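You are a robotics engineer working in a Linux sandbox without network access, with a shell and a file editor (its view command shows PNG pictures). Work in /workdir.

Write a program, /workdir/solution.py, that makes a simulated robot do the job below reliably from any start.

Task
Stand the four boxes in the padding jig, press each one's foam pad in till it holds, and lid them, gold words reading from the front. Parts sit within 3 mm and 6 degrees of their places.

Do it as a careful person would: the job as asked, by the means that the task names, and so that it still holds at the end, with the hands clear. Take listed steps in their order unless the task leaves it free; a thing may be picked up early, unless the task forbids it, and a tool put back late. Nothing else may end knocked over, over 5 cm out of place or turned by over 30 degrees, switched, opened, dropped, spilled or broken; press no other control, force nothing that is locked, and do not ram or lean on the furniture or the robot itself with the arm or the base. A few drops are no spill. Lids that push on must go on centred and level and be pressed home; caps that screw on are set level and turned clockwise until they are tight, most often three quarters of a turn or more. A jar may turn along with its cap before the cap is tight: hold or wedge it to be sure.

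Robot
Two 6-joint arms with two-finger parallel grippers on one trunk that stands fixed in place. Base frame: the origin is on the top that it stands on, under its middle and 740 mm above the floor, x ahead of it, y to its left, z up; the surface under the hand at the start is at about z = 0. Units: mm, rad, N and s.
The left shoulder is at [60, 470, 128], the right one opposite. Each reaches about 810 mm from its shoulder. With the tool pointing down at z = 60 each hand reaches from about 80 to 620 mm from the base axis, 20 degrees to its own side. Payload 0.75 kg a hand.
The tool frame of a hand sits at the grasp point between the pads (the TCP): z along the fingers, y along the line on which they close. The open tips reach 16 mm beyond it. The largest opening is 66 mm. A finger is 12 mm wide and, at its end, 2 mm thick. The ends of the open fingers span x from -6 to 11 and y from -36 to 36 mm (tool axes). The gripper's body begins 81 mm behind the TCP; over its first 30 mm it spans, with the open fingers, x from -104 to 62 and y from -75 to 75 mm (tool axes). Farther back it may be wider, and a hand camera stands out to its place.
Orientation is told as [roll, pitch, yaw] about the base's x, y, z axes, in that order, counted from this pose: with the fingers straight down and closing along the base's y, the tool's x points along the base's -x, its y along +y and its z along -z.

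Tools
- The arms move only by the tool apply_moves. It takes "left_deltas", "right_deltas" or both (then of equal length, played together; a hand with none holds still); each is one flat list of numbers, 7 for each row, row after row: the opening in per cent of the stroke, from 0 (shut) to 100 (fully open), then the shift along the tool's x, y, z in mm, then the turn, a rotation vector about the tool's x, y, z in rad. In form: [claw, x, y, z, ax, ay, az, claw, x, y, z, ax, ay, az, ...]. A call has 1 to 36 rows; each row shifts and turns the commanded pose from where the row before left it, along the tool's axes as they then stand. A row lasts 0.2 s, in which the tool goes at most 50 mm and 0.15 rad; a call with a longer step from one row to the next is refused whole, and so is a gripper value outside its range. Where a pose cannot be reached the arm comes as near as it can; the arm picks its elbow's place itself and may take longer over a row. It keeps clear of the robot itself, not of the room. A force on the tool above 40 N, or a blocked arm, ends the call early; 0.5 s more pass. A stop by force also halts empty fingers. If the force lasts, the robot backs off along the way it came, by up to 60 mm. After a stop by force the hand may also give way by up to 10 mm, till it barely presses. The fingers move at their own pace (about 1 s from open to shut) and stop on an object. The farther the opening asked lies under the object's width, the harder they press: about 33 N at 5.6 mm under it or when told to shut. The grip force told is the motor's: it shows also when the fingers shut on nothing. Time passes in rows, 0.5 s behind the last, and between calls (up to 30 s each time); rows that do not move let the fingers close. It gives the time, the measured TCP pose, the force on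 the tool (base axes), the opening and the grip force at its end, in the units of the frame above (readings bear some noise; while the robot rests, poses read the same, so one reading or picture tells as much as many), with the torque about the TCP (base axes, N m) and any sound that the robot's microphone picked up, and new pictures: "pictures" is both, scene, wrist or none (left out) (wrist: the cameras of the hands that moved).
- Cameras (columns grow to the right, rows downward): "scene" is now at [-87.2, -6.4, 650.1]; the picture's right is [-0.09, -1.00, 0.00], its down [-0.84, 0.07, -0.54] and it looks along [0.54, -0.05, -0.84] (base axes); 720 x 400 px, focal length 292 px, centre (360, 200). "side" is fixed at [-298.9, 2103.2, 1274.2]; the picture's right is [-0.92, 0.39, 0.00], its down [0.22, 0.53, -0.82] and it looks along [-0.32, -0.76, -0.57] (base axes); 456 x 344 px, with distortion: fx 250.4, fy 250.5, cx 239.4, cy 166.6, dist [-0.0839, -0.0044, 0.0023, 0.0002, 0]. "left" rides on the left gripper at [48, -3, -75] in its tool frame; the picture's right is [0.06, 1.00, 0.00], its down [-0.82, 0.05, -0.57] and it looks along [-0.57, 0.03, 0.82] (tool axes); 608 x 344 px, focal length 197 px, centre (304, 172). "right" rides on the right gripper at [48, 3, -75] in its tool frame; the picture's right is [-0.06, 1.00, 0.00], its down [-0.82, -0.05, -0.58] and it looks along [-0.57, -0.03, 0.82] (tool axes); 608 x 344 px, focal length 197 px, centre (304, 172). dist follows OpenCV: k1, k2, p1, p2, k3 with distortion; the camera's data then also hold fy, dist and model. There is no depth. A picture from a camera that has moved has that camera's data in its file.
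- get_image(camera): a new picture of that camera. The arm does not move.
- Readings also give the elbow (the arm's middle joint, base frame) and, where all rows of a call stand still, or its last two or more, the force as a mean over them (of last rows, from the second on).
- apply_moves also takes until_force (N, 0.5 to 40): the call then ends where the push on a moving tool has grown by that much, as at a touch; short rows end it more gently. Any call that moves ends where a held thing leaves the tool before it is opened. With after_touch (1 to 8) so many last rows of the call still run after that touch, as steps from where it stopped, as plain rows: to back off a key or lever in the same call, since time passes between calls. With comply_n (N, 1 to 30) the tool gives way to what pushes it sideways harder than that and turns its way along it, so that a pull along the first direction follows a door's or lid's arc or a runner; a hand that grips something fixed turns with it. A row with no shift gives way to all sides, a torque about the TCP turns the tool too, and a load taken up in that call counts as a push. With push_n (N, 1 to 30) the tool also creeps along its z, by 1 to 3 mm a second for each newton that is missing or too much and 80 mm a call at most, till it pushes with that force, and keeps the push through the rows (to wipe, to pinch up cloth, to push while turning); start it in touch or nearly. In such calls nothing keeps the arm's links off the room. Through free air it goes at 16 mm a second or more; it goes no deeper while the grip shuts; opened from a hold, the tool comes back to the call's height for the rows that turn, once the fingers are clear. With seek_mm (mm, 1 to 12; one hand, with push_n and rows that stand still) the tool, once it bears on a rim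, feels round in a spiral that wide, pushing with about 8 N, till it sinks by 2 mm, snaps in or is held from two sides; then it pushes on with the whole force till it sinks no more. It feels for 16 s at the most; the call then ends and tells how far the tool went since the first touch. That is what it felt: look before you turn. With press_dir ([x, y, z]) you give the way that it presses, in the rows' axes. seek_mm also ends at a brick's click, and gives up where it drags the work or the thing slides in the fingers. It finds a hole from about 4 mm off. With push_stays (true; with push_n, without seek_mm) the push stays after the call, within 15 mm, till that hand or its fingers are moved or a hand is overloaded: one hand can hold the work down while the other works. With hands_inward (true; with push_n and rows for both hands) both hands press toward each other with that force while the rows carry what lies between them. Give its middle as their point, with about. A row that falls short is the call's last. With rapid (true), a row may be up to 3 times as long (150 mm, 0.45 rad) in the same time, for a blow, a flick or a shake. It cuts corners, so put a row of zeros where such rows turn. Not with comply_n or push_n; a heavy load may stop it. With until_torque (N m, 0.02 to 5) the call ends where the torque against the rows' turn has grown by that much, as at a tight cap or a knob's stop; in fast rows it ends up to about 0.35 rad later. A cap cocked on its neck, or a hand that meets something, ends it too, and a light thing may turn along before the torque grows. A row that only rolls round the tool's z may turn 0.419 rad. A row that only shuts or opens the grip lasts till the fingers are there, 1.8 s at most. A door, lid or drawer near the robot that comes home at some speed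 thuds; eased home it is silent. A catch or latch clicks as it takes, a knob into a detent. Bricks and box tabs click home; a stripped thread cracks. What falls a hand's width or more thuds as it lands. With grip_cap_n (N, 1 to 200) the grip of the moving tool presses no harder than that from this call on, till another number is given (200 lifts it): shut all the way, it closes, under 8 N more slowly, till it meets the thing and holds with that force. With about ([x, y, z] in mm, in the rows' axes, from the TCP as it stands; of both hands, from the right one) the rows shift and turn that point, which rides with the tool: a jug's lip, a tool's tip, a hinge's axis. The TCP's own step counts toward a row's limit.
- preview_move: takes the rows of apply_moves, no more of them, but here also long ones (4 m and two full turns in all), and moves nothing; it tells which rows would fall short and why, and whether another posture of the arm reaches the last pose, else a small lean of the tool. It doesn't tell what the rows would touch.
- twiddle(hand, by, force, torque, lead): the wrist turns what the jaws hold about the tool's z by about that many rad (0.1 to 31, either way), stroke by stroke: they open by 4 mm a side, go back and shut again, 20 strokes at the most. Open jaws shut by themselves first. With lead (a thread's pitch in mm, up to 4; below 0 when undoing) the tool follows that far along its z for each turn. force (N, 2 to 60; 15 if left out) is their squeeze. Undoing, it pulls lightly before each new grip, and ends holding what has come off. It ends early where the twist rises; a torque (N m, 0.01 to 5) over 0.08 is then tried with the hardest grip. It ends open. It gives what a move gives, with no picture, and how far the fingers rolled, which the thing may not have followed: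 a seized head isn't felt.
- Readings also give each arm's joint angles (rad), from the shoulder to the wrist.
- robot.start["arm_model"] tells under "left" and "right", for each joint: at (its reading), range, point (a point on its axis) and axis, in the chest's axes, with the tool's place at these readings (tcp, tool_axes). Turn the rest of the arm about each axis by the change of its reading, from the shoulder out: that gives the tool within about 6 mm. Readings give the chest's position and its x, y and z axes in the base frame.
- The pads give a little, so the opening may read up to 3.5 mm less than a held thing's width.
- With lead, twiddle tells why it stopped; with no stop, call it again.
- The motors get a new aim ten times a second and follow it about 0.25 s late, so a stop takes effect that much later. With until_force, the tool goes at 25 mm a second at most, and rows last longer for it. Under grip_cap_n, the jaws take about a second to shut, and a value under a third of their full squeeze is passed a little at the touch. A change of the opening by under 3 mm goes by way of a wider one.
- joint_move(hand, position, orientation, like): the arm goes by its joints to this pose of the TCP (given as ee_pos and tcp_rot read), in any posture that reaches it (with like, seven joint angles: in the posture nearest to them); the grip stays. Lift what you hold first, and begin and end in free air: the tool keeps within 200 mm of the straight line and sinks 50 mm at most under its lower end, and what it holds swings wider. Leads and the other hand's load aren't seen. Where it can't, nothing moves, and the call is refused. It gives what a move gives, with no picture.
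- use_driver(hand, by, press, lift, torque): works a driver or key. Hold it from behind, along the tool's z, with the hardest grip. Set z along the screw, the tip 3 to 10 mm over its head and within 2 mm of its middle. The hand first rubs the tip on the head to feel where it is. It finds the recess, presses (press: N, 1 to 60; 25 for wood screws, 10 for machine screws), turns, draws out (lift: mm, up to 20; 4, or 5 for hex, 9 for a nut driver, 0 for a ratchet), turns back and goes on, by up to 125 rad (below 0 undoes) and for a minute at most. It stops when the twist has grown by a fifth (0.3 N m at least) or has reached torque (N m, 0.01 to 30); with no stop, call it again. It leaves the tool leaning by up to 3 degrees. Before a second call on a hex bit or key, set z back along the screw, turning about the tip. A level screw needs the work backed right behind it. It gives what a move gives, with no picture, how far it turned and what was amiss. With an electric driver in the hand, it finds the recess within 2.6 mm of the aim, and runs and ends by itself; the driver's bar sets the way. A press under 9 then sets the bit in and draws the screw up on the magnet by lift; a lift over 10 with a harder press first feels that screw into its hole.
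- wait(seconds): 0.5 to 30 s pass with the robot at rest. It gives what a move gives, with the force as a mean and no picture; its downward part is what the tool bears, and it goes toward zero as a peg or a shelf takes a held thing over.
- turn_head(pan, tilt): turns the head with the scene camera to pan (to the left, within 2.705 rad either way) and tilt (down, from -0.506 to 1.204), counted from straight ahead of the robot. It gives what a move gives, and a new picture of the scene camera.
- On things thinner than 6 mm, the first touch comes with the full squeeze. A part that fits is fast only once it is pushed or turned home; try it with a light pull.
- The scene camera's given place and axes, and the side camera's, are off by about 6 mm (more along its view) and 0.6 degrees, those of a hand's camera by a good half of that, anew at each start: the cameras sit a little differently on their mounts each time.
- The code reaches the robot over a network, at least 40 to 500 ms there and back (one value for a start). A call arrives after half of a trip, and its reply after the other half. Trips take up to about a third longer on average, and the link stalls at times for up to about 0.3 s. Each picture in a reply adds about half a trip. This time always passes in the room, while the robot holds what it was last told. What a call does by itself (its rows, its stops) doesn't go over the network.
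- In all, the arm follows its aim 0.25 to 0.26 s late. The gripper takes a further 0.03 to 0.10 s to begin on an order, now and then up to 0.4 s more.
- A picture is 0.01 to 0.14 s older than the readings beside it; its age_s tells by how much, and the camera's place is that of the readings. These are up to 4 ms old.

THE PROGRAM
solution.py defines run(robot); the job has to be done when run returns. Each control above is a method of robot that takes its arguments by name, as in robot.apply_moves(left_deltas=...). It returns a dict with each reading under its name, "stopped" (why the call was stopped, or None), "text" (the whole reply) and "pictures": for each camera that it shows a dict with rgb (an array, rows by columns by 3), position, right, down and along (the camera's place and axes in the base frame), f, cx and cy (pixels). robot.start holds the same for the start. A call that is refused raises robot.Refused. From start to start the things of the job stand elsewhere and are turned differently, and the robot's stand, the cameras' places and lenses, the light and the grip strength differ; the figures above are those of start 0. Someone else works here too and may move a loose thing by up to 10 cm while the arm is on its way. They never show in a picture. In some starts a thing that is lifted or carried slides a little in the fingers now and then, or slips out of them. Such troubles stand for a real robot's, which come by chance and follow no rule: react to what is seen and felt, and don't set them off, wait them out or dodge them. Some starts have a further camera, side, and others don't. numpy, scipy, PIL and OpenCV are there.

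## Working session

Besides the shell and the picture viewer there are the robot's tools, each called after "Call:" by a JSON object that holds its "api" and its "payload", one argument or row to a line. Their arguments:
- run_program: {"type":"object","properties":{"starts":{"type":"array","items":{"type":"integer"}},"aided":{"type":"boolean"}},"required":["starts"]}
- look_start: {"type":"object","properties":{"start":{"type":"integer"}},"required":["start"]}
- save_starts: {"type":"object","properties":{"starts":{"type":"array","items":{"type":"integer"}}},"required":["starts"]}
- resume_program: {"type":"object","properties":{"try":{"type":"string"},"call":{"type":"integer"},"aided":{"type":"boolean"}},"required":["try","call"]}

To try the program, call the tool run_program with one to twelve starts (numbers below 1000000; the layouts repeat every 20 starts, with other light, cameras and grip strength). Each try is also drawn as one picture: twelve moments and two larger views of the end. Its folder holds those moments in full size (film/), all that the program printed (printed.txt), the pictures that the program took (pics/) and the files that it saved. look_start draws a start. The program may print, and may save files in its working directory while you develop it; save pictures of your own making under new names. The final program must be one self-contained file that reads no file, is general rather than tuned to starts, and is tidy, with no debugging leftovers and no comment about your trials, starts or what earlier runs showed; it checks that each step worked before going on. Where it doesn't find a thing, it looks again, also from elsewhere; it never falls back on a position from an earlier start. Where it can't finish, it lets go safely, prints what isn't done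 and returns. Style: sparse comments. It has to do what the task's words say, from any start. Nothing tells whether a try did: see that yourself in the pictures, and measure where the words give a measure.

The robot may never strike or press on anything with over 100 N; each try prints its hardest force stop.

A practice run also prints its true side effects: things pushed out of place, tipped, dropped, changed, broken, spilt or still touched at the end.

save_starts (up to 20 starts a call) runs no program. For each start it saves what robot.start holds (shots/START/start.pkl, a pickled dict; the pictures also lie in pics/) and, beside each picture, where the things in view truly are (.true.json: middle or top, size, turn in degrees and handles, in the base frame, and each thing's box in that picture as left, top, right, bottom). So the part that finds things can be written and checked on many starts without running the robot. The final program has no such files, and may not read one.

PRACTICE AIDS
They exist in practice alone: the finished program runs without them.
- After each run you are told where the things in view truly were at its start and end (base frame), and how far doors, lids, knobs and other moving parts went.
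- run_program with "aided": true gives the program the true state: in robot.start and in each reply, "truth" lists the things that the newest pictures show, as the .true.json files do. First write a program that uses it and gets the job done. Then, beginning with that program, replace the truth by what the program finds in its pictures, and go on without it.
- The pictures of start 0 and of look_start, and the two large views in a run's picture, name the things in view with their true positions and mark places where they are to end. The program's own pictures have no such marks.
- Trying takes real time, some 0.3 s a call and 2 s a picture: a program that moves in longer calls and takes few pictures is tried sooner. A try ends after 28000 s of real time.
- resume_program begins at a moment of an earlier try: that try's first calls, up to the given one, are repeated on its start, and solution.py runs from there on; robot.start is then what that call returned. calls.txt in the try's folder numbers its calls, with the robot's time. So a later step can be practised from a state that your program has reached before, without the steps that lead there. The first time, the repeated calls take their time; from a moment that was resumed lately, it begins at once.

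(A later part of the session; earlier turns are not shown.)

```bash
cd /workdir && cat dev/p1_base.py dev/p2_vision.py dev/p3_arm.py
```

```text
"""Stands four jewellery boxes in their jig, presses in the pads and puts on the lids."""
from contextlib import suppress
from itertools import product

import cv2
import numpy as np
from scipy.spatial.transform import Rotation

X, Y, Z = np.eye(3)
DEG = np.pi / 180
DOWN = np.diag([-1.0, 1.0, -1.0])

# Width, length, height. A lid's words stand upright toward its +y.
SIZES = {
    ('ring', 'box'): (50, 50, 34), ('earring', 'box'): (50, 80, 28),
    ('ring', 'pad'): (45, 45, 18), ('earring', 'pad'): (45, 75, 16),
    ('ring', 'lid'): (55.3, 55.3, 20), ('earring', 'lid'): (55.3, 85.3, 16),
    ('', 'jig'): (190, 194.2, 17),
}
POCKETS = [('earring', -45, 39.5), ('earring', 45, 39.5), ('ring', -45, -52.3), ('ring', 45, -52.3)]
POCKET_PLAY = 4.3
POCKET_DEPTH = 8.0
WALL = 2.0


def unit(v):
    return v / np.linalg.norm(v, axis=-1, keepdims=True)


def turn(vector):
    return cv2.Rodrigues(np.asarray(vector, float))[0]


def turn_of(R):
    return Rotation.from_matrix(R).as_rotvec()


def frame(R=np.eye(3), p=(0, 0, 0)):
    T = np.eye(4)
    T[:3, :3], T[:3, 3] = R, p
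    return T


def inv(T):
    return frame(T[:3, :3].T, -T[:3, :3].T @ T[:3, 3])


def carry(T, points):
    return np.asarray(points, float) @ T[:3, :3].T + T[:3, 3]


def shifted(T, d):
    return frame(T[:3, :3], T[:3, 3] + d)


def nudged(T, step):
    return frame(turn(step[3:]) @ T[:3, :3], T[:3, 3] + step[:3])


def gap(A, B):
    """The shift and the turn that take A to B."""
    return np.r_[B[:3, 3] - A[:3, 3], turn_of(B[:3, :3] @ A[:3, :3].T)]


def ramp(v, a, b):
    return np.clip((v - a) / (b - a), 0, 1)


def wrap(angle, period=2 * np.pi):
    return (angle + period / 2) % period - period / 2


# ---------------------------------------------------------------- models

RED, WOOD, DARK, GREY = range(4)
CORNERS = np.array([[x, y, z] for x in (-1, 1) for y in (-1, 1) for z in (-1, 1)], float)


def edge_points(a, b, face1, face2, pocket=False, spacing=2.0):
    """Rows of: point, tangent, the normals of the two faces that meet there, pocket flag."""
    length = np.linalg.norm(b - a)
    t = np.linspace(1.5, length - 1.5, max(2, int(length / spacing))) / length
    rest = np.r_[(b - a) / length, face1, face2, pocket]
    return np.c_[a + t[:, None] * (b - a), np.tile(rest, (len(t), 1))]


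def rim_points(centre, half, up, pocket=False):
    rows = []
    for across, along in ((X, Y), (Y, X)):
        for s in (-1, 1):
            mid = centre + s * across * (across[:2] @ half)
            reach = along * (along[:2] @ half)
            rows.append(edge_points(mid - reach, mid + reach, up, -s * across, pocket))
    return rows


class Part:
    def __init__(self, style, kind, pose):
        self.style, self.kind, self.key, self.pose = style, kind, (style, kind), pose
        self.size = np.array(SIZES[self.key], float)
        self.half = h = self.size / 2
        self.colour = {'pad': DARK, 'jig': WOOD}.get(kind, RED)
        self.mouth = {'box': 1, 'lid': -1}.get(kind, 0)
        self.spread, self.basis = np.zeros(6), np.eye(3)
        self.held = self.astray = False
        self.shown = self.found = self.known = 0.0
        self.slack, self.checked = 3.0, False
        rows = []
        for i in range(3):
            e, f, g = np.roll(np.eye(3), -i, 0)
            for s in (-1, 1):
                for t in (-1, 1):
                    mid = (s * f + t * g) * h
                    rows.append(edge_points(mid - e * h, mid + e * h, s * f, t * g))
        self.solids, self.hollows = [(np.zeros(3), h)], []
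        if self.mouth:
            self.hollows = [(self.mouth * Z * h, h[:2] - WALL)]
            self.solids = [(n * (h - WALL / 2), h + abs(n) * (WALL / 2 - h))
                           for n in (X, -X, Y, -Y, -self.mouth * Z)]
        if kind == 'jig':
            self.hollows = [(np.array([x, y, h[2]]), np.add(SIZES[name, 'box'][:2], POCKET_PLAY) / 2)
                            for name, x, y in POCKETS]
        for centre, opening in self.hollows:
            rows += rim_points(centre, opening, Z * np.sign(centre[2]), kind == 'jig')
        self.edges = np.vstack(rows)

    def __str__(self):
        return f'{self.style} {self.kind}'.strip()

    @property
    def p(self):
        return self.pose[:3, 3]

    @property
    def R(self):
        return self.pose[:3, :3]

    @property
    def upright(self):
        return self.R[2, 2] > 0.8

    @property
    def up(self):
        """The normal of the face that lies on top."""
        k = np.argmax(abs(self.R[2]))
        return self.R[:, k] * np.sign(self.R[2, k])

    def corners(self):
        return carry(self.pose, CORNERS * self.half)

    def distance(self, points):
        d = abs(carry(inv(self.pose), points)) - self.half
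        return np.linalg.norm(np.maximum(d, 0), axis=1) + np.minimum(d.max(1), 0)

    def hides(self, eye, points, grow):
        back = inv(self.pose)
        o = carry(back, eye)
        d = carry(back, points) - o
        d[abs(d) < 1e-9] = 1e-9
        hidden = np.zeros(len(points), bool)
        for centre, half in self.solids:
            a, b = (centre - half - grow - o) / d, (centre + half + grow - o) / d
            near, far = np.minimum(a, b).max(1), np.maximum(a, b).min(1)
            hidden |= (near < far) & (near > 0) & (near < 1)
        return hidden


class Fingers(Part):
    """The sharp edges of the open fingers, in the tool frame."""

    def __init__(self, pose, width):
        super().__init__('ring', 'pad', pose)
        self.solids, rows = [], []
        for s in (-1, 1):
            for a, b, out in (((9.7, 2, 12), (17.3, 17.8, -25), X), ((-2.7, -0.2, 8), (-19.3, 4.2, -40), -X)):
                a, b = (np.add(p, Y * width / 2) * (1, s, 1) for p in (a, b))
                sight = unit(np.array([48, 0, -75]) - a)
                out = unit(np.cross(sight, b - a)) * np.sign(np.cross(sight, b - a) @ (out + out[0] * s * Y))
                rows.append(edge_points(a, b, out + 0.5 * sight, out - 0.5 * sight))
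        self.edges = np.vstack(rows)


# ---------------------------------------------------------------- pictures

def sample(image, uv):
    uv = np.asarray(uv, np.float32) - np.float32(0.5)
    return cv2.remap(image, uv[..., 0], uv[..., 1], cv2.INTER_LINEAR, borderMode=cv2.BORDER_REPLICATE)


def colour_classes(rgb):
    """How red, how wooden (or golden) and how dark each pixel is."""
    r, g, b = cv2.split(rgb)
    red = ramp((r - g) / (r + g + 10), 0.2, 0.34) * ramp(r - g, 10, 22)
    wood = ramp((g - b) / (g + b + 10), 0.07, 0.13) * ramp(g - b, 8, 16) * ramp(r - g, -6, 4) * (1 - red)
    dark = ramp(np.maximum(np.maximum(r, g), b), 85, 55) * (1 - red) * (1 - wood)
    return cv2.merge([red, wood, dark])


class View:
    def __init__(self, picture):
        rgb = picture['rgb'].astype(np.float32)
        few = rgb[::4, ::4].reshape(-1, 3)
        top = few.max(1)
        grey = few[(top > 75) & (top < 240) & (few.min(1) > 0.74 * top)]
        if len(grey) > 200:
            tone = np.median(grey, 0)
            rgb = rgb * np.clip(150 / tone.mean(), 0.7, 1.4) * (tone.mean() / tone) ** 0.8
        self.rgb = rgb.astype(np.float32)
        self.classes = colour_classes(cv2.GaussianBlur(self.rgb, (0, 0), 0.5))
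        r, g, b = cv2.split(self.rgb)
        self.gold = ramp((g - b) / (r + 20), 0.04, 0.22) * ramp(r - b, 25, 50)
        self.f = picture['f']
        self.centre = np.array([picture['cx'], picture['cy']])
        self.shape = rgb.shape[:2]
        axes = np.stack([picture['right'], picture['down'], picture['along']], 1)
        self.pose = frame(Rotation.from_matrix(axes).as_matrix(), picture['position'])
        self.blind = np.zeros(self.shape, np.uint8)

    @property
    def eye(self):
        return self.pose[:3, 3]

    def project(self, points):
        c = (np.asarray(points, float) - self.eye) @ self.pose[:3, :3]
        return self.f * c[..., :2] / np.maximum(c[..., 2:], 1) + self.centre

    def rays(self, uv):
        xy = (np.asarray(uv, float) - self.centre) / self.f
        return np.concatenate([xy, np.ones_like(xy[..., :1])], -1) @ self.pose[:3, :3].T

    def on_plane(self, uv, z):
        d = self.rays(uv)
        return self.eye + d * (z - self.eye[2]) / np.minimum(d[..., 2:], -1e-3)

    def open_at(self, uv, margin=3):
        h, w = self.shape
        inside = (uv > margin).all(1) & (uv < (w - margin, h - margin)).all(1)
        u, v = np.clip(uv, 0, (w - 1, h - 1)).astype(int).T
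        return inside & (self.blind[v, u] == 0)

    def move(self, pose, parts):
        for part in parts:
            if part.held:
                part.pose = pose @ inv(self.pose) @ part.pose
        self.pose = pose


class Outline:
    """The points on a part's edges that a view should show, with their normals in the picture."""

    def __init__(self, view, part, others):
        e = part.edges
        points = carry(part.pose, e[:, :3])
        tangent, f1, f2 = (e[:, i:i + 3] @ part.R.T for i in (3, 6, 9))
        to_eye = unit(view.eye - points)
        c1, c2 = (f1 * to_eye).sum(1), (f2 * to_eye).sum(1)
        pocket = e[:, 12] > 0
        crease = (c1 > 0) & (c2 > 0) & ~pocket
        uv = view.project(points)
        keep = ((c1 > 0) | (c2 > 0)) & view.open_at(uv) & ((points - view.eye) @ view.pose[:3, 2] > 20)
        scale = view.f / np.linalg.norm(view.eye - points, axis=1)
        keep &= ~crease | (np.minimum(c1, c2) * part.size.min() * scale > 5)
        if part.mouth:
            on_rim = (e[:, 2] * part.mouth > part.half[2] - 0.1)
            keep &= ~(crease & on_rim)
        if pocket.any():
            keep &= ~pocket | (scale > 0.6)
        along = view.project(points + tangent) - uv
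        normal = unit(along + 1e-9)[:, ::-1] * (1, -1)
        inward = view.project(points - np.where(((c1 > c2) | pocket)[:, None], f2, f1)) - uv
        normal *= np.where((inward * normal).sum(1) > 0, -1, 1)[:, None]
        index = np.flatnonzero(keep)
        for other in [part] + [o for o in others if o is not part]:
            if len(index) and not (other.kind == 'jig' and (other is part or part.held)):
                near_points = points[index] + to_eye[index] * (0.3 if other is part else 2.5)
                hidden = other.hides(view.eye, near_points, -0.1 if other is part else 1.2)
                if other is not part and other.colour == part.colour:
                    beyond = view.eye + 2000 * view.rays(uv[index] + 1.5 * normal[index])
                    hidden |= other.hides(view.eye, beyond, 1.0) & ~crease[index]
                index = index[~hidden]
        self.part, self.local, self.uv, self.normal = part, e[index, :3], uv[index], normal[index]
        self.pocket, self.crease = pocket[index], crease[index]
        self.weight = np.minimum(1, np.linalg.norm(along[index], axis=1) * 2 / 3)
        # A face that is seen at a grazing angle mirrors the room and loses its colour.
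        self.plain = self.weight * ~self.crease * ~self.pocket * ramp(np.maximum(c1, c2)[index], 0.05, 0.3)
        self.along = unit(along[index] + 1e-9)
        self.faint = False

    def search(self, view, reach):
        """For each point the nearest fitting edge along the normal: its offset and its quality.

        Also notes the edges that confirm the pose though they are too faint to guide it.
        """
        k = np.arange(-reach - 4, reach + 4.01, 0.5)
        line = self.uv[:, None] + k[None, :, None] * self.normal[:, None]
        rgb = sum(sample(view.rgb, line + s * self.along[:, None]) for s in (-1, 0, 1)) / 3
        classes = sample(view.classes, line)
        own = classes[..., self.part.colour]
        n = len(k)

        def at(a, px):
            return a[:, 8 + int(2 * px):n - 8 + int(2 * px)]

        light = rgb.sum(2) + 20
        step = at(light, -1) / at(light, 1) - 1
        if not self.part.held:
            shadow = (self.part.colour == DARK) & (step[:, n // 2 - 8] < -0.24)
            self.faint = (own[:, n // 2 - 3] > 0.7) & (shadow | (own[:, n // 2 + 3] < 0.3))
        both = at(own, -2) * at(own, 2)
        contrast = np.linalg.norm(at(rgb, -1.5) - at(rgb, 1.5), axis=2)
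        fit = np.maximum(at(own, -1), at(own, -2)) * (1 - at(own, 2)) * ramp(contrast, 10, 30)
        if self.part.colour == WOOD:
            fit = fit * (1 - at(classes[..., RED], 2)) * (1 - at(classes[..., DARK], 2))
        even = ramp(abs(at(light, -1.5) / at(light, -4) - 1), 0.2, 0.06)
        fit = np.where(self.pocket[:, None], both * ramp(step, 0.03, 0.16) * even, fit)
        fit = np.where(self.crease[:, None], both * ramp(abs(step), 0.06, 0.3), fit)
        slope = np.linalg.norm(at(rgb, -0.5) - at(rgb, 0.5), axis=2)
        offsets = k[8:-8]
        merit = fit * np.sqrt(slope) * np.exp(-0.5 * (offsets / reach) ** 2)
        best = merit.argmax(1)
        row = np.arange(len(best))
        window = best[:, None] + 8 + np.arange(-4, 5)
        profile = rgb[row[:, None], window]
        change = (np.diff(profile, axis=1) * (profile[:, -2] - profile[:, 1])[:, None]).sum(2)
        change = np.maximum(change - 0.25 * change.max(1, keepdims=True), 0) + 1e-9
        fine = change @ np.arange(-1.75, 1.8, 0.5) / change.sum(1)
        quality = fit[row, best] * np.where(self.crease, 0.3, np.where(self.pocket, 0.6, 1))
        return offsets[best] + fine, quality


def shift_scores(view, outlines, reach, stride):
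    """How well the outlines match the colours for each shift of the picture."""
    steps = np.arange(-reach, reach + 0.1, stride)
    shifts = np.stack(np.meshgrid(steps, steps), -1).reshape(-1, 2)
    score = np.zeros(len(shifts))
    for o in outlines:
        use = np.flatnonzero(~o.pocket & ~o.crease)[::2]
        if len(use):
            mask = np.ascontiguousarray(view.classes[..., o.part.colour]) * (view.blind == 0)
            uv, n = o.uv[use, None] + shifts, max(1.5, stride) * o.normal[use, None]
            score += o.weight[use] @ np.maximum(sample(mask, uv - n) - sample(mask, uv + n), -0.3)
    return shifts, score


def aim_view(view, parts, reach):
    """Turns the view till the standing parts roughly lie on their colours."""
    start, best = view.pose, (-np.inf, view.pose)
    for yaw in (0, -2.5 * DEG, 2.5 * DEG):
        view.move(nudged(start, np.r_[0, 0, 0, 0, 0, yaw]), parts)
        shifts, score = shift_scores(view, [Outline(view, p, parts) for p in parts if not p.held], reach, 2)
        score *= 1 - 0.15 * (shifts ** 2).sum(1) / reach ** 2 - abs(yaw)
        du, dv = shifts[score.argmax()] / view.f / 1.15
        if score.max() > best[0]:
            best = score.max(), view.pose @ frame(turn([dv, -du, 0]))
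    view.move(best[1], parts)


def recentre(view, part, parts):
    """Seeks a part on the bench a little beside its supposed place."""
    start = part.pose
    shifts, score = shift_scores(view, [Outline(view, part, parts)], 80, 2)
    part.pose = frame(part.R, view.on_plane(view.project(part.p) + shifts[score.argmax()], part.p[2]))
    part.spread = 8 * ON_BENCH
    fit_edges(view, parts, np.zeros(6), (12, 8, 5, 3, 2), [part])
    if part.found < 0.75:
        part.pose, part.found = start, 0.0


def fit_edges(view, parts, spread, reaches=(6, 4, 2.5, 2), only=None):
    """Fits the view's pose (within spread) and those of the parts (within theirs) to the edges.

    Leaves in each part how much of its outline was looked for, and the share that was found.
    """
    used = parts if only is None else only
    prior = np.concatenate([spread] + [p.spread for p in used])
    free = prior > 0
    moved = np.zeros(len(prior))
    for reach in reaches:
        found = []
        for i, part in enumerate(used):
            o = Outline(view, part, parts)
            part.shown, part.found = 0.0, 0.0
            if len(o.uv) > 3:
                offset, quality = o.search(view, reach)
                found.append((i, o, o.uv + offset[:, None] * o.normal, quality))
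        for _ in range(3):
            H = np.diag(1 / np.maximum(prior, 1e-6) ** 2)
            g = -H @ moved
            for i, o, target, quality in found:
                part = o.part
                points = carry(part.pose, o.local)
                c = (points - view.eye) @ view.pose[:3, :3]
                miss = ((target - view.project(points)) * o.normal).sum(1)
                a = np.c_[o.normal, -(o.normal * c[:, :2]).sum(1) / c[:, 2]] * view.f / c[:, 2:]
                a = a @ view.pose[:3, :3].T
                J = np.c_[-a, -np.cross(points - view.eye, a), a @ part.basis,
                          np.cross(points - part.p, a) @ part.basis]
                J[:, :6] *= not part.held
                w = o.weight * quality / (1 + (miss / (0.3 * reach)) ** 2) ** 2
                where = np.r_[0:6, 6 * i + 6:6 * i + 12]
                H[np.ix_(where, where)] += (J.T * w) @ J
                g[where] += (J.T * w) @ miss
                part.shown = o.plain.sum()
                part.found = o.plain @ ((abs(miss) < 1.2) & (quality > 0.3) | o.faint) / max(part.shown, 1e-6)
            step = np.zeros(len(prior))
            step[free] = np.linalg.solve(H[np.ix_(free, free)], g[free])
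            moved += step
            for i, part in enumerate(used):
                part.pose = nudged(part.pose, (step[6 * i + 6:6 * i + 12].reshape(2, 3) @ part.basis.T).ravel())
            view.move(nudged(view.pose, step[:6]), parts)


# ---------------------------------------------------------------- kinematics

JOINTS = [0, 1, 3, 4, 5, 6]


class Chain:
    def __init__(self, model, chest):
        self.at, self.limits, self.points, self.axes = (
            np.array(model[key], float)[JOINTS] for key in ('at', 'range', 'point', 'axis'))
        self.axes = unit(self.axes)
        self.tool = frame(Rotation.from_matrix(np.array(model['tool_axes']).T).as_matrix(), model['tcp'])
        self.chest = chest

    def forward(self, q):
        T, axes, points = self.chest, [], []
        for axis, point, angle in zip(self.axes, self.points, q - self.at):
            axes.append(T[:3, :3] @ axis)
            points.append(carry(T, point))
            R = turn(axis * angle)
            T = T @ frame(R, point - R @ point)
        T = T @ self.tool
        return T, np.c_[np.cross(axes, T[:3, 3] - points), axes].T, np.array(points)

    def inverse(self, goal, q):
        """The joint angles near q for a pose, and the error that is left (mm)."""
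        weights = np.r_[1, 1, 1, 200, 200, 200]
        for _ in range(40):
            T, J, _ = self.forward(q)
            error, J = gap(T, goal) * weights, J * weights[:, None]
            if np.linalg.norm(error) < 0.02:
                break
            step = np.linalg.solve(J.T @ J + 9 * np.eye(6), J.T @ error)
            q = np.clip(q + step * min(1, 0.4 / abs(step).max()), *self.limits.T)
        return q, np.linalg.norm(error)
```

```bash
cd /workdir && cat dev/p4_find.py
```

```text
# ---------------------------------------------------------------- finding things

LINING_DEPTH = 12.0
BENCH = ((55, 600), (-530, 530))
ON_BENCH = np.array([1, 1, 0, 0, 0, 0.017])
ANY_WAY = np.array([1, 1, 1, 0.03, 0.03, 0.03])


def rests(style, kind):
    """The ways a part can lie: its tilt, and the yaw after which it looks the same."""
    flat = np.pi / 2 if style == 'ring' else np.pi
    ways = [(np.eye(3), flat)]
    if kind != 'pad':
        ways.append((turn(Y * np.pi), flat))
    ways.append((turn(Y * np.pi / 2), np.pi if kind == 'pad' else 2 * np.pi))
    if (style, kind) == ('earring', 'box'):
        ways.append((turn(X * np.pi / 2), 2 * np.pi))
    return ways


def lying(part, R, xy):
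    return frame(R, (xy[0], xy[1], abs(R[2]) @ part.half))


def fill(view, points, origin, size, fine=3):
    image = np.zeros((size[1] * fine, size[0] * fine), np.uint8)
    uv = np.clip(((view.project(points) - origin) * fine - 0.5) * 8, -1e6, 1e6)
    cv2.fillConvexPoly(image, cv2.convexHull(uv.astype(np.int32)), 255, cv2.LINE_8, 3)
    return image


def sketch(view, part, origin, size):
    """The part's silhouette in a window of the picture, and where in it its own colour shows."""
    whole = own = fill(view, part.corners(), origin, size)
    if part.kind == 'box' and carry(inv(part.pose), view.eye)[2] > part.half[2]:
        square = CORNERS[::2] * np.r_[part.half[:2] - WALL, 0]
        rim, lining = (fill(view, carry(part.pose, square + Z * (part.half[2] - depth)), origin, size)
                       for depth in (0, LINING_DEPTH))
        face = fill(view, part.corners()[CORNERS[:, 2] > 0], origin, size)
        own = np.where(face, 150, whole).astype(np.uint8) & ~(rim & lining)
    return [cv2.resize(m, tuple(size), interpolation=cv2.INTER_AREA).astype(np.float32) / 255 for m in (whole, own)]


def window(image, origin, size):
    shift = np.float32([[1, 0, -origin[0]], [0, 1, -origin[1]]])
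    return cv2.warpAffine(image, shift, tuple(size), flags=cv2.INTER_NEAREST)


def box_round(uv, margin):
    origin = np.floor(uv.min(0) - margin).astype(int)
    return origin, (np.ceil(uv.max(0) + margin).astype(int) - origin).tolist()


def read_marks(view, part):
    """How well a lid's print, or a pad's slit or holes, fit for each way the part may be turned."""
    x, y = np.meshgrid(np.arange(-21, 21.1, 0.5), np.arange(-21, 21.1, 0.5))
    scores = []
    for quarter in range(0, 4, 1 if part.style == 'ring' else 2):
        pose = part.pose @ frame(turn(Z * quarter * np.pi / 2))
        uv = view.project(carry(pose, np.stack([x, y, 0 * x + part.half[2]], -1)))
        shown = view.open_at(uv.reshape(-1, 2), 0).reshape(x.shape)
        if part.kind == 'lid':
            seen = sample(view.gold, uv)
            mark = (np.hypot(x, y - 10.5) < 5.5) | ((abs(x) < 15) & (abs(y + 6.5) < 3.5))
        else:
            light = soften(sample(view.rgb, uv).mean(2))
            seen = 1 - light / cv2.morphologyEx(light + 1e-3, cv2.MORPH_CLOSE, np.ones((13, 13)))
            slit, holes = (abs(x) < 13) & (abs(y) < 1.6), np.hypot(abs(x) - 11, abs(y) - 18) < 2
            mark = slit if part.style == 'ring' else holes
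        fits = (shown & mark).sum() > 0.4 * mark.sum()
        scores.append((np.corrcoef(seen[shown] + 1e-9 * x[shown], mark[shown])[0, 1] if fits else 0, pose))
    return max(scores, key=lambda s: s[0])


def shows_top(view, part):
    """Whether a level part lies the right way up; turns a lid or a pad as its marks tell."""
    if part.kind == 'box':
        points = carry(part.pose, CORNERS[::2] * (9, 9, 0)) + Z * part.half[2]
        return sample(view.classes, view.project(points)[None])[..., RED].mean() < 0.4
    if part.upright:
        fit, part.pose = read_marks(view, part)
        print(f'marks {part} {fit:.2f}')  # dev
        return fit > 0.35
    return False


def soften(image):
    return cv2.GaussianBlur(image, (0, 0), 0.7)


def likeness(view, part, shown, usable):
    """How much of its colour in the picture the part explains, and how much it should."""
    origin, size = box_round(view.project(part.corners()), 4)
    whole, own = sketch(view, part, origin, size)
    own = soften(own)
    seen, usable = window(shown, origin, size), window(usable, origin, size)
    halo = cv2.dilate(whole, np.ones((5, 5))) * (1 - own) ** 2
    if own.sum() < 0.75 * whole.sum():
        own *= np.clip((usable * own * seen).sum() / ((usable * own ** 2).sum() + 1e-6), 0.7, 1.3)
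    score = (usable * (own * (2 * seen - own) - 0.3 * halo * seen ** 2)).sum()
    if part.colour == RED:
        pixel = np.linalg.norm(part.p - view.eye) / view.f
        gold = (window(view.gold, origin, size) * cv2.erode(whole, np.ones((5, 5)))).sum() * pixel ** 2
        if (gold > 30) != (part.kind == 'lid' and part.R[2, 2] > 0.9):
            score *= 0.6
    return score, (usable * own ** 2).sum() + 1e-6


def best_part(view, shown, usable, blob, kinds, others):
    """The part that best explains a blob of colour, or None."""
    uv = np.argwhere(blob)[:, ::-1] + 0.5
    middle = view.on_plane(uv.mean(0), 15)
    guesses = []
    for style, kind in kinds:
        part = Part(style, kind, np.eye(4))
        for tilt, period in rests(style, kind):
            tries = []
            for yaw in np.arange(0, period - 0.01, 10 * DEG):
                part.pose = lying(part, turn(Z * yaw) @ tilt, middle)
                origin, size = box_round(view.project(part.corners()), 3)
                whole, own = sketch(view, part, origin, size)
                own = soften(own)
                corner, span = box_round(uv, np.array(size) * 0.6)
                halo = cv2.dilate(whole, np.ones((5, 5))) * (1 - own) ** 2
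                seen, use = window(shown, corner, span), window(usable, corner, span)
                score = (cv2.matchTemplate(seen * use, 2 * own - 0.3 * halo, cv2.TM_CCORR)
                         - cv2.matchTemplate(use, own ** 2, cv2.TM_CCORR))
                _, top, _, place = cv2.minMaxLoc(score)
                xy = view.on_plane(view.project(part.p) + corner + place - origin, part.p[2])
                tries.append((top, style, kind, lying(part, part.R, xy)))
            guesses += sorted(tries, key=lambda g: -g[0])[:3 if period > 4 else 1]
    best, top = None, max(g[0] for g in guesses)
    for score, style, kind, pose in guesses:
        if score > max(0.6 * top, 0):
            part = Part(style, kind, pose)
            part.spread = np.array([6, 6, 0, 0, 0, 0.15])
            rough = likeness(view, part, shown, usable)
            fit_edges(view, others + [part], np.zeros(6), (3, 2), [part])
            score, area = likeness(view, part, shown, usable)
            if score < 0.9 * rough[0]:
                part.pose, (score, area) = pose, rough
            part.match = score / area
            part.score = score * (1 if part.R[2, 2] > 0.9 or kind == 'box' else 0.85)
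            if best is None or part.score > best.score:
                best = part
    return best


def pixels(view):
    h, w = view.shape
    return np.stack(np.meshgrid(np.arange(w) + 0.5, np.arange(h) + 0.5), -1)


def bench_mask(view):
    p = view.on_plane(pixels(view), 10)
    (x0, x1), (y0, y1) = BENCH
    return p, (p[..., 0] > x0) & (p[..., 0] < x1) & (p[..., 1] > y0) & (p[..., 1] < y1) & (view.blind == 0)


def blobs(mask):
    count, labels, stats, _ = cv2.connectedComponentsWithStats(mask.astype(np.uint8))
    return [labels == i for i in 1 + np.argsort(-stats[1:, cv2.CC_STAT_AREA])[:8]]


def find_jig(view):
    ground, bench = bench_mask(view)
    wood = ((view.classes[..., WOOD] > 0.5) & bench).astype(np.uint8)
    for blob in blobs(cv2.morphologyEx(wood, cv2.MORPH_OPEN, np.ones((3, 3)))):
        centre, sides, angle = cv2.minAreaRect(ground[blob][:, :2].astype(np.float32))
        if 165 < min(sides) and max(sides) < 235:
            jig = Part('', 'jig', np.eye(4))
            jig.pose = lying(jig, turn(Z * (wrap(angle * DEG, np.pi / 2) - np.pi / 2)), centre)
            jig.spread = np.array([10, 10, 0, 0, 0, 0.1])
            fit_edges(view, [jig], np.zeros(6), (5, 3, 2))
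            if jig.found > 0.5:
                return jig
    return None


class Leaflet:
    """The sheet that leans behind the jig: a wedge, with x from its foot backward."""
    HALF_WIDTH, HEIGHT, DEPTH, LEAN = 210, 265, 195, 0.5

    def __init__(self, pose):
        self.pose = pose

    def corners(self):
        return carry(self.pose, [(x, s * (self.HALF_WIDTH + 8), z) for s in (-1, 1) for x, z in
                                 ((-3, 0), (self.HEIGHT * self.LEAN, self.HEIGHT + 15), (self.DEPTH, 0))])

    def distance(self, points):
        x, y, z = carry(inv(self.pose), points).T
        return np.max([(z * self.LEAN - x) * 0.9, abs(y) - self.HALF_WIDTH, z - self.HEIGHT, x - self.DEPTH], 0)


def find_leaflet(view):
    """Looks for the pale sheet's outline."""
    light = soften(view.rgb.min(2))
    w, h, lean = Leaflet.HALF_WIDTH, Leaflet.HEIGHT, Leaflet.LEAN
    up = unit(np.array([lean, 0, 1]))
    rim = [(Y * y, up) for y in np.linspace(15 - w, w - 15, 16)]
    rim += [(np.array([z * lean, s * w, z]), -s * Y) for s in (-1, 1) for z in np.linspace(10, h - 10, 12)]
    points, inward = np.array(rim).transpose(1, 0, 2)
    places = np.stack(np.meshgrid(np.arange(380, 600, 4.0), np.arange(-300, 300, 5.0), [0]), -1).reshape(-1, 1, 3)
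    best = 0.4, None
    for yaw in np.arange(-20, 20.1, 2) * DEG:
        R = turn(Z * yaw)
        inner, outer = (sample(light, view.project(places + (points + s * inward) @ R.T)) for s in (5, -7))
        score = np.clip((inner - outer) / 25, -1, 1).mean(1)
        if score.max() > best[0]:
            best = score.max(), Leaflet(frame(R, places[score.argmax(), 0]))
    return best[1]


def find_parts(view, known, leaflet):
    """The boxes, lids and pads that lie on the bench in a view, besides the known ones."""
    ground, bench = bench_mask(view)
    h, w = view.shape
    r, g, b = cv2.split(view.rgb)
    red = ramp((r - g) / (r + g + 10), 0.03, 0.42) * ramp((g - b) / (abs(r - g) + 1), 0.8, 0.3)
    red = np.maximum(red, np.minimum(cv2.morphologyEx(red, cv2.MORPH_CLOSE, np.ones((7, 7))), 3 * view.gold))
    usable = (view.blind == 0).astype(np.float32)
    if leaflet:
        bench &= fill(view, leaflet.corners(), (0, 0), (w, h), 1) == 0
    for part in known:
        if part.kind != 'jig':
            usable *= 1 - sketch(view, part, (0, 0), (w, h))[0]
    found = []
    for shown, names in ((red, ('box', 'lid')), (view.classes[..., DARK], ('pad',))):
        kinds = [key for key in SIZES if key[1] in names]
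        shown = soften(shown)
        left = (shown > 0.2) & bench
        while True:
            left &= cv2.erode(usable, np.ones((3, 3))) > 0.7
            blob = next(iter(blobs(left)), None)
            if blob is None or blob.sum() < 60:
                break
            part = None
            if np.ptp(ground[blob], axis=0).max() < 280:
                part = best_part(view, shown, usable, blob, kinds, known + found)
            before = left.sum()
            if part and part.match > 0.55 and (part.colour == RED or part.found > 0.6):
                found.append(part)
                usable *= 1 - sketch(view, part, (0, 0), (w, h))[0]
                left &= usable > 0.7
            if left.sum() == before:
                left[blob] = False
    return found


def cast(part, R, p, eye, rays):
    """For each of some poses and each ray: how far off the ray meets the part, and which colour it meets."""
    half = part.half.astype(np.float32)[:, None, None]
    o = np.einsum('kji,kj->ik', R, eye - p).astype(np.float32)[..., None]
    d = R.transpose(2, 0, 1).astype(np.float32) @ rays.T.astype(np.float32) + np.float32(1e-9)
    middle, extent = -o / d, half / abs(d)
    near, far = (middle - extent).max(0), (middle + extent).min(0)
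    x, y, z = o + near * d
    hollow = np.zeros(near.shape, bool)
    for centre, opening in part.hollows:
        hollow |= (abs(x - centre[0]) < opening[0]) & (abs(y - centre[1]) < opening[1]) & (z * centre[2] > 0)
    lining = hollow & (o[2] + far * d[2] < half[2] - LINING_DEPTH) & (part.kind == 'box')
    return np.where((near < far) & (near > 0), np.where(hollow, far, near), np.inf), np.where(lining, GREY, part.colour)


class Surplus:
    """How much better each colour fits the pixels of a view than what the known things would show."""

    def __init__(self, view, known, leaflet):
        self.view, self.rays = view, unit(view.rays(pixels(view)))
        self.depth, colour = np.full(view.shape, 2000.0), np.full(view.shape, GREY)
        for part in known:
            near = cv2.dilate(fill(view, part.corners(), (0, 0), view.shape[::-1], 1), np.ones((3, 3))) > 0
            depth, shown = cast(part, part.R[None], part.p[None], view.eye, self.rays[near])
            colour[near] = np.where(depth[0] < self.depth[near], shown[0], colour[near])
            self.depth[near] = np.minimum(depth[0], self.depth[near])
        seen = view.classes.copy()
        red = cv2.morphologyEx(seen[..., RED], cv2.MORPH_CLOSE, np.ones((15, 15)))
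        gold = np.minimum(red, seen[..., WOOD]) * (cv2.blur(seen[..., RED], (25, 25)) > 0.55)
        seen += gold[..., None] * (1, -1, 0)
        seen = np.dstack([seen, 1 - seen.sum(2)])
        ground, usable = bench_mask(view)
        if leaflet:
            usable &= carry(inv(leaflet.pose), ground)[..., 0] < 0
        self.gain = (seen - np.take_along_axis(seen, colour[..., None], 2)) * usable[..., None]

    def near(self, points, colour, radius=10):
        """The mean gain of a colour round each of some points."""
        scale = self.view.f / np.linalg.norm(points.mean(0) - self.view.eye)
        image = cv2.GaussianBlur(self.gain[..., colour].astype(np.float32), (0, 0), radius * scale)
        uv = self.view.project(points)
        return sample(image, uv[None])[0] * self.view.open_at(uv, 0)

    def rater(self, part, place):
        """A function that tells which area (mm2) poses of a part near a place would explain."""
        way = place - self.view.eye
        scale = self.view.f / np.linalg.norm(way)
        stride = max(1, int(4 * scale))
        rays, gain, depth = (a[::stride, ::stride] for a in (self.rays, self.gain, self.depth))
        use = (np.linalg.norm(np.cross(rays, way), axis=2) < np.linalg.norm(part.half) + 25) & gain.any(2)
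        rays, depth = rays[use], depth[use]
        gain = gain[use] * (rays @ self.view.pose[:3, 2:3]) ** 3 * (stride / scale) ** 2

        def rate(R, p):
            near, colour = cast(part, R, p, self.view.eye, rays)
            return ((near < depth) * np.where(colour == GREY, gain[:, GREY], gain[:, part.colour])).sum(1)

        return rate


def find_stray(key, surpluses, known, place):
    """Looks for a part in any attitude near a place, in views from several sides."""
    part, random = Part(*key, np.eye(4)), np.random.default_rng(0)
    grid = np.array(list(product(range(-120, 121, 8), range(-120, 121, 8), range(10, 75, 8)))) + place * (1, 1, 0)
    place = grid[sum(surplus.near(grid, part.colour) for surplus in surpluses).argmax()]
    raters = [surplus.rater(part, place) for surplus in surpluses]

    def rate(R, p):
        sunk = (abs(R[:, 2]) @ part.half - p[:, 2]).clip(0)
        return np.concatenate([sum(rater(R[i:i + 100], p[i:i + 100]) for rater in raters)
                               for i in range(0, len(p), 100)]) - 40 * sunk

    flips = Rotation.create_group('O').as_matrix()
    R, p = Rotation.random(3000, random).as_matrix(), place + random.normal(0, 9, (3000, 3))
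    for i, size in enumerate(np.geomspace(5, 0.5, 18)):
        best = np.argsort(-rate(R, p))[:int(6 + 60 * 0.8 ** i)]
        steps = random.normal(0, size, (len(best), 30, 6)) * (np.arange(30) > 0)[:, None]
        tries = Rotation.from_rotvec(steps[..., 3:].reshape(-1, 3) / 25).as_matrix() @ np.repeat(R[best], 30, 0)
        tries[1::6] = tries[1::6] @ random.choice(flips, len(tries) // 6)
        places = (p[best, None] + steps[..., :3]).reshape(-1, 3)
        fittest = rate(tries, places).reshape(-1, 30).argmax(1) + 30 * np.arange(len(best))
        R, p = tries[fittest], places[fittest]
    best = rate(R, p).argmax()
    flip = turn(Y * np.pi * (part.kind != 'box' and R[best, 2, 2] < 0))
    part.pose, part.spread, part.astray = frame(R[best] @ flip, p[best]), ANY_WAY, True
    found = shown = 0
    for surplus in surpluses * 2:
        fit_edges(surplus.view, known + [part], np.zeros(6), (4, 2.5), [part])
        found, shown = found + part.found * part.shown, shown + part.shown
    part.score = rate(part.R[None], part.p[None])[0] / len(surpluses)
    part.found = found / max(shown, 1)
    return part
```

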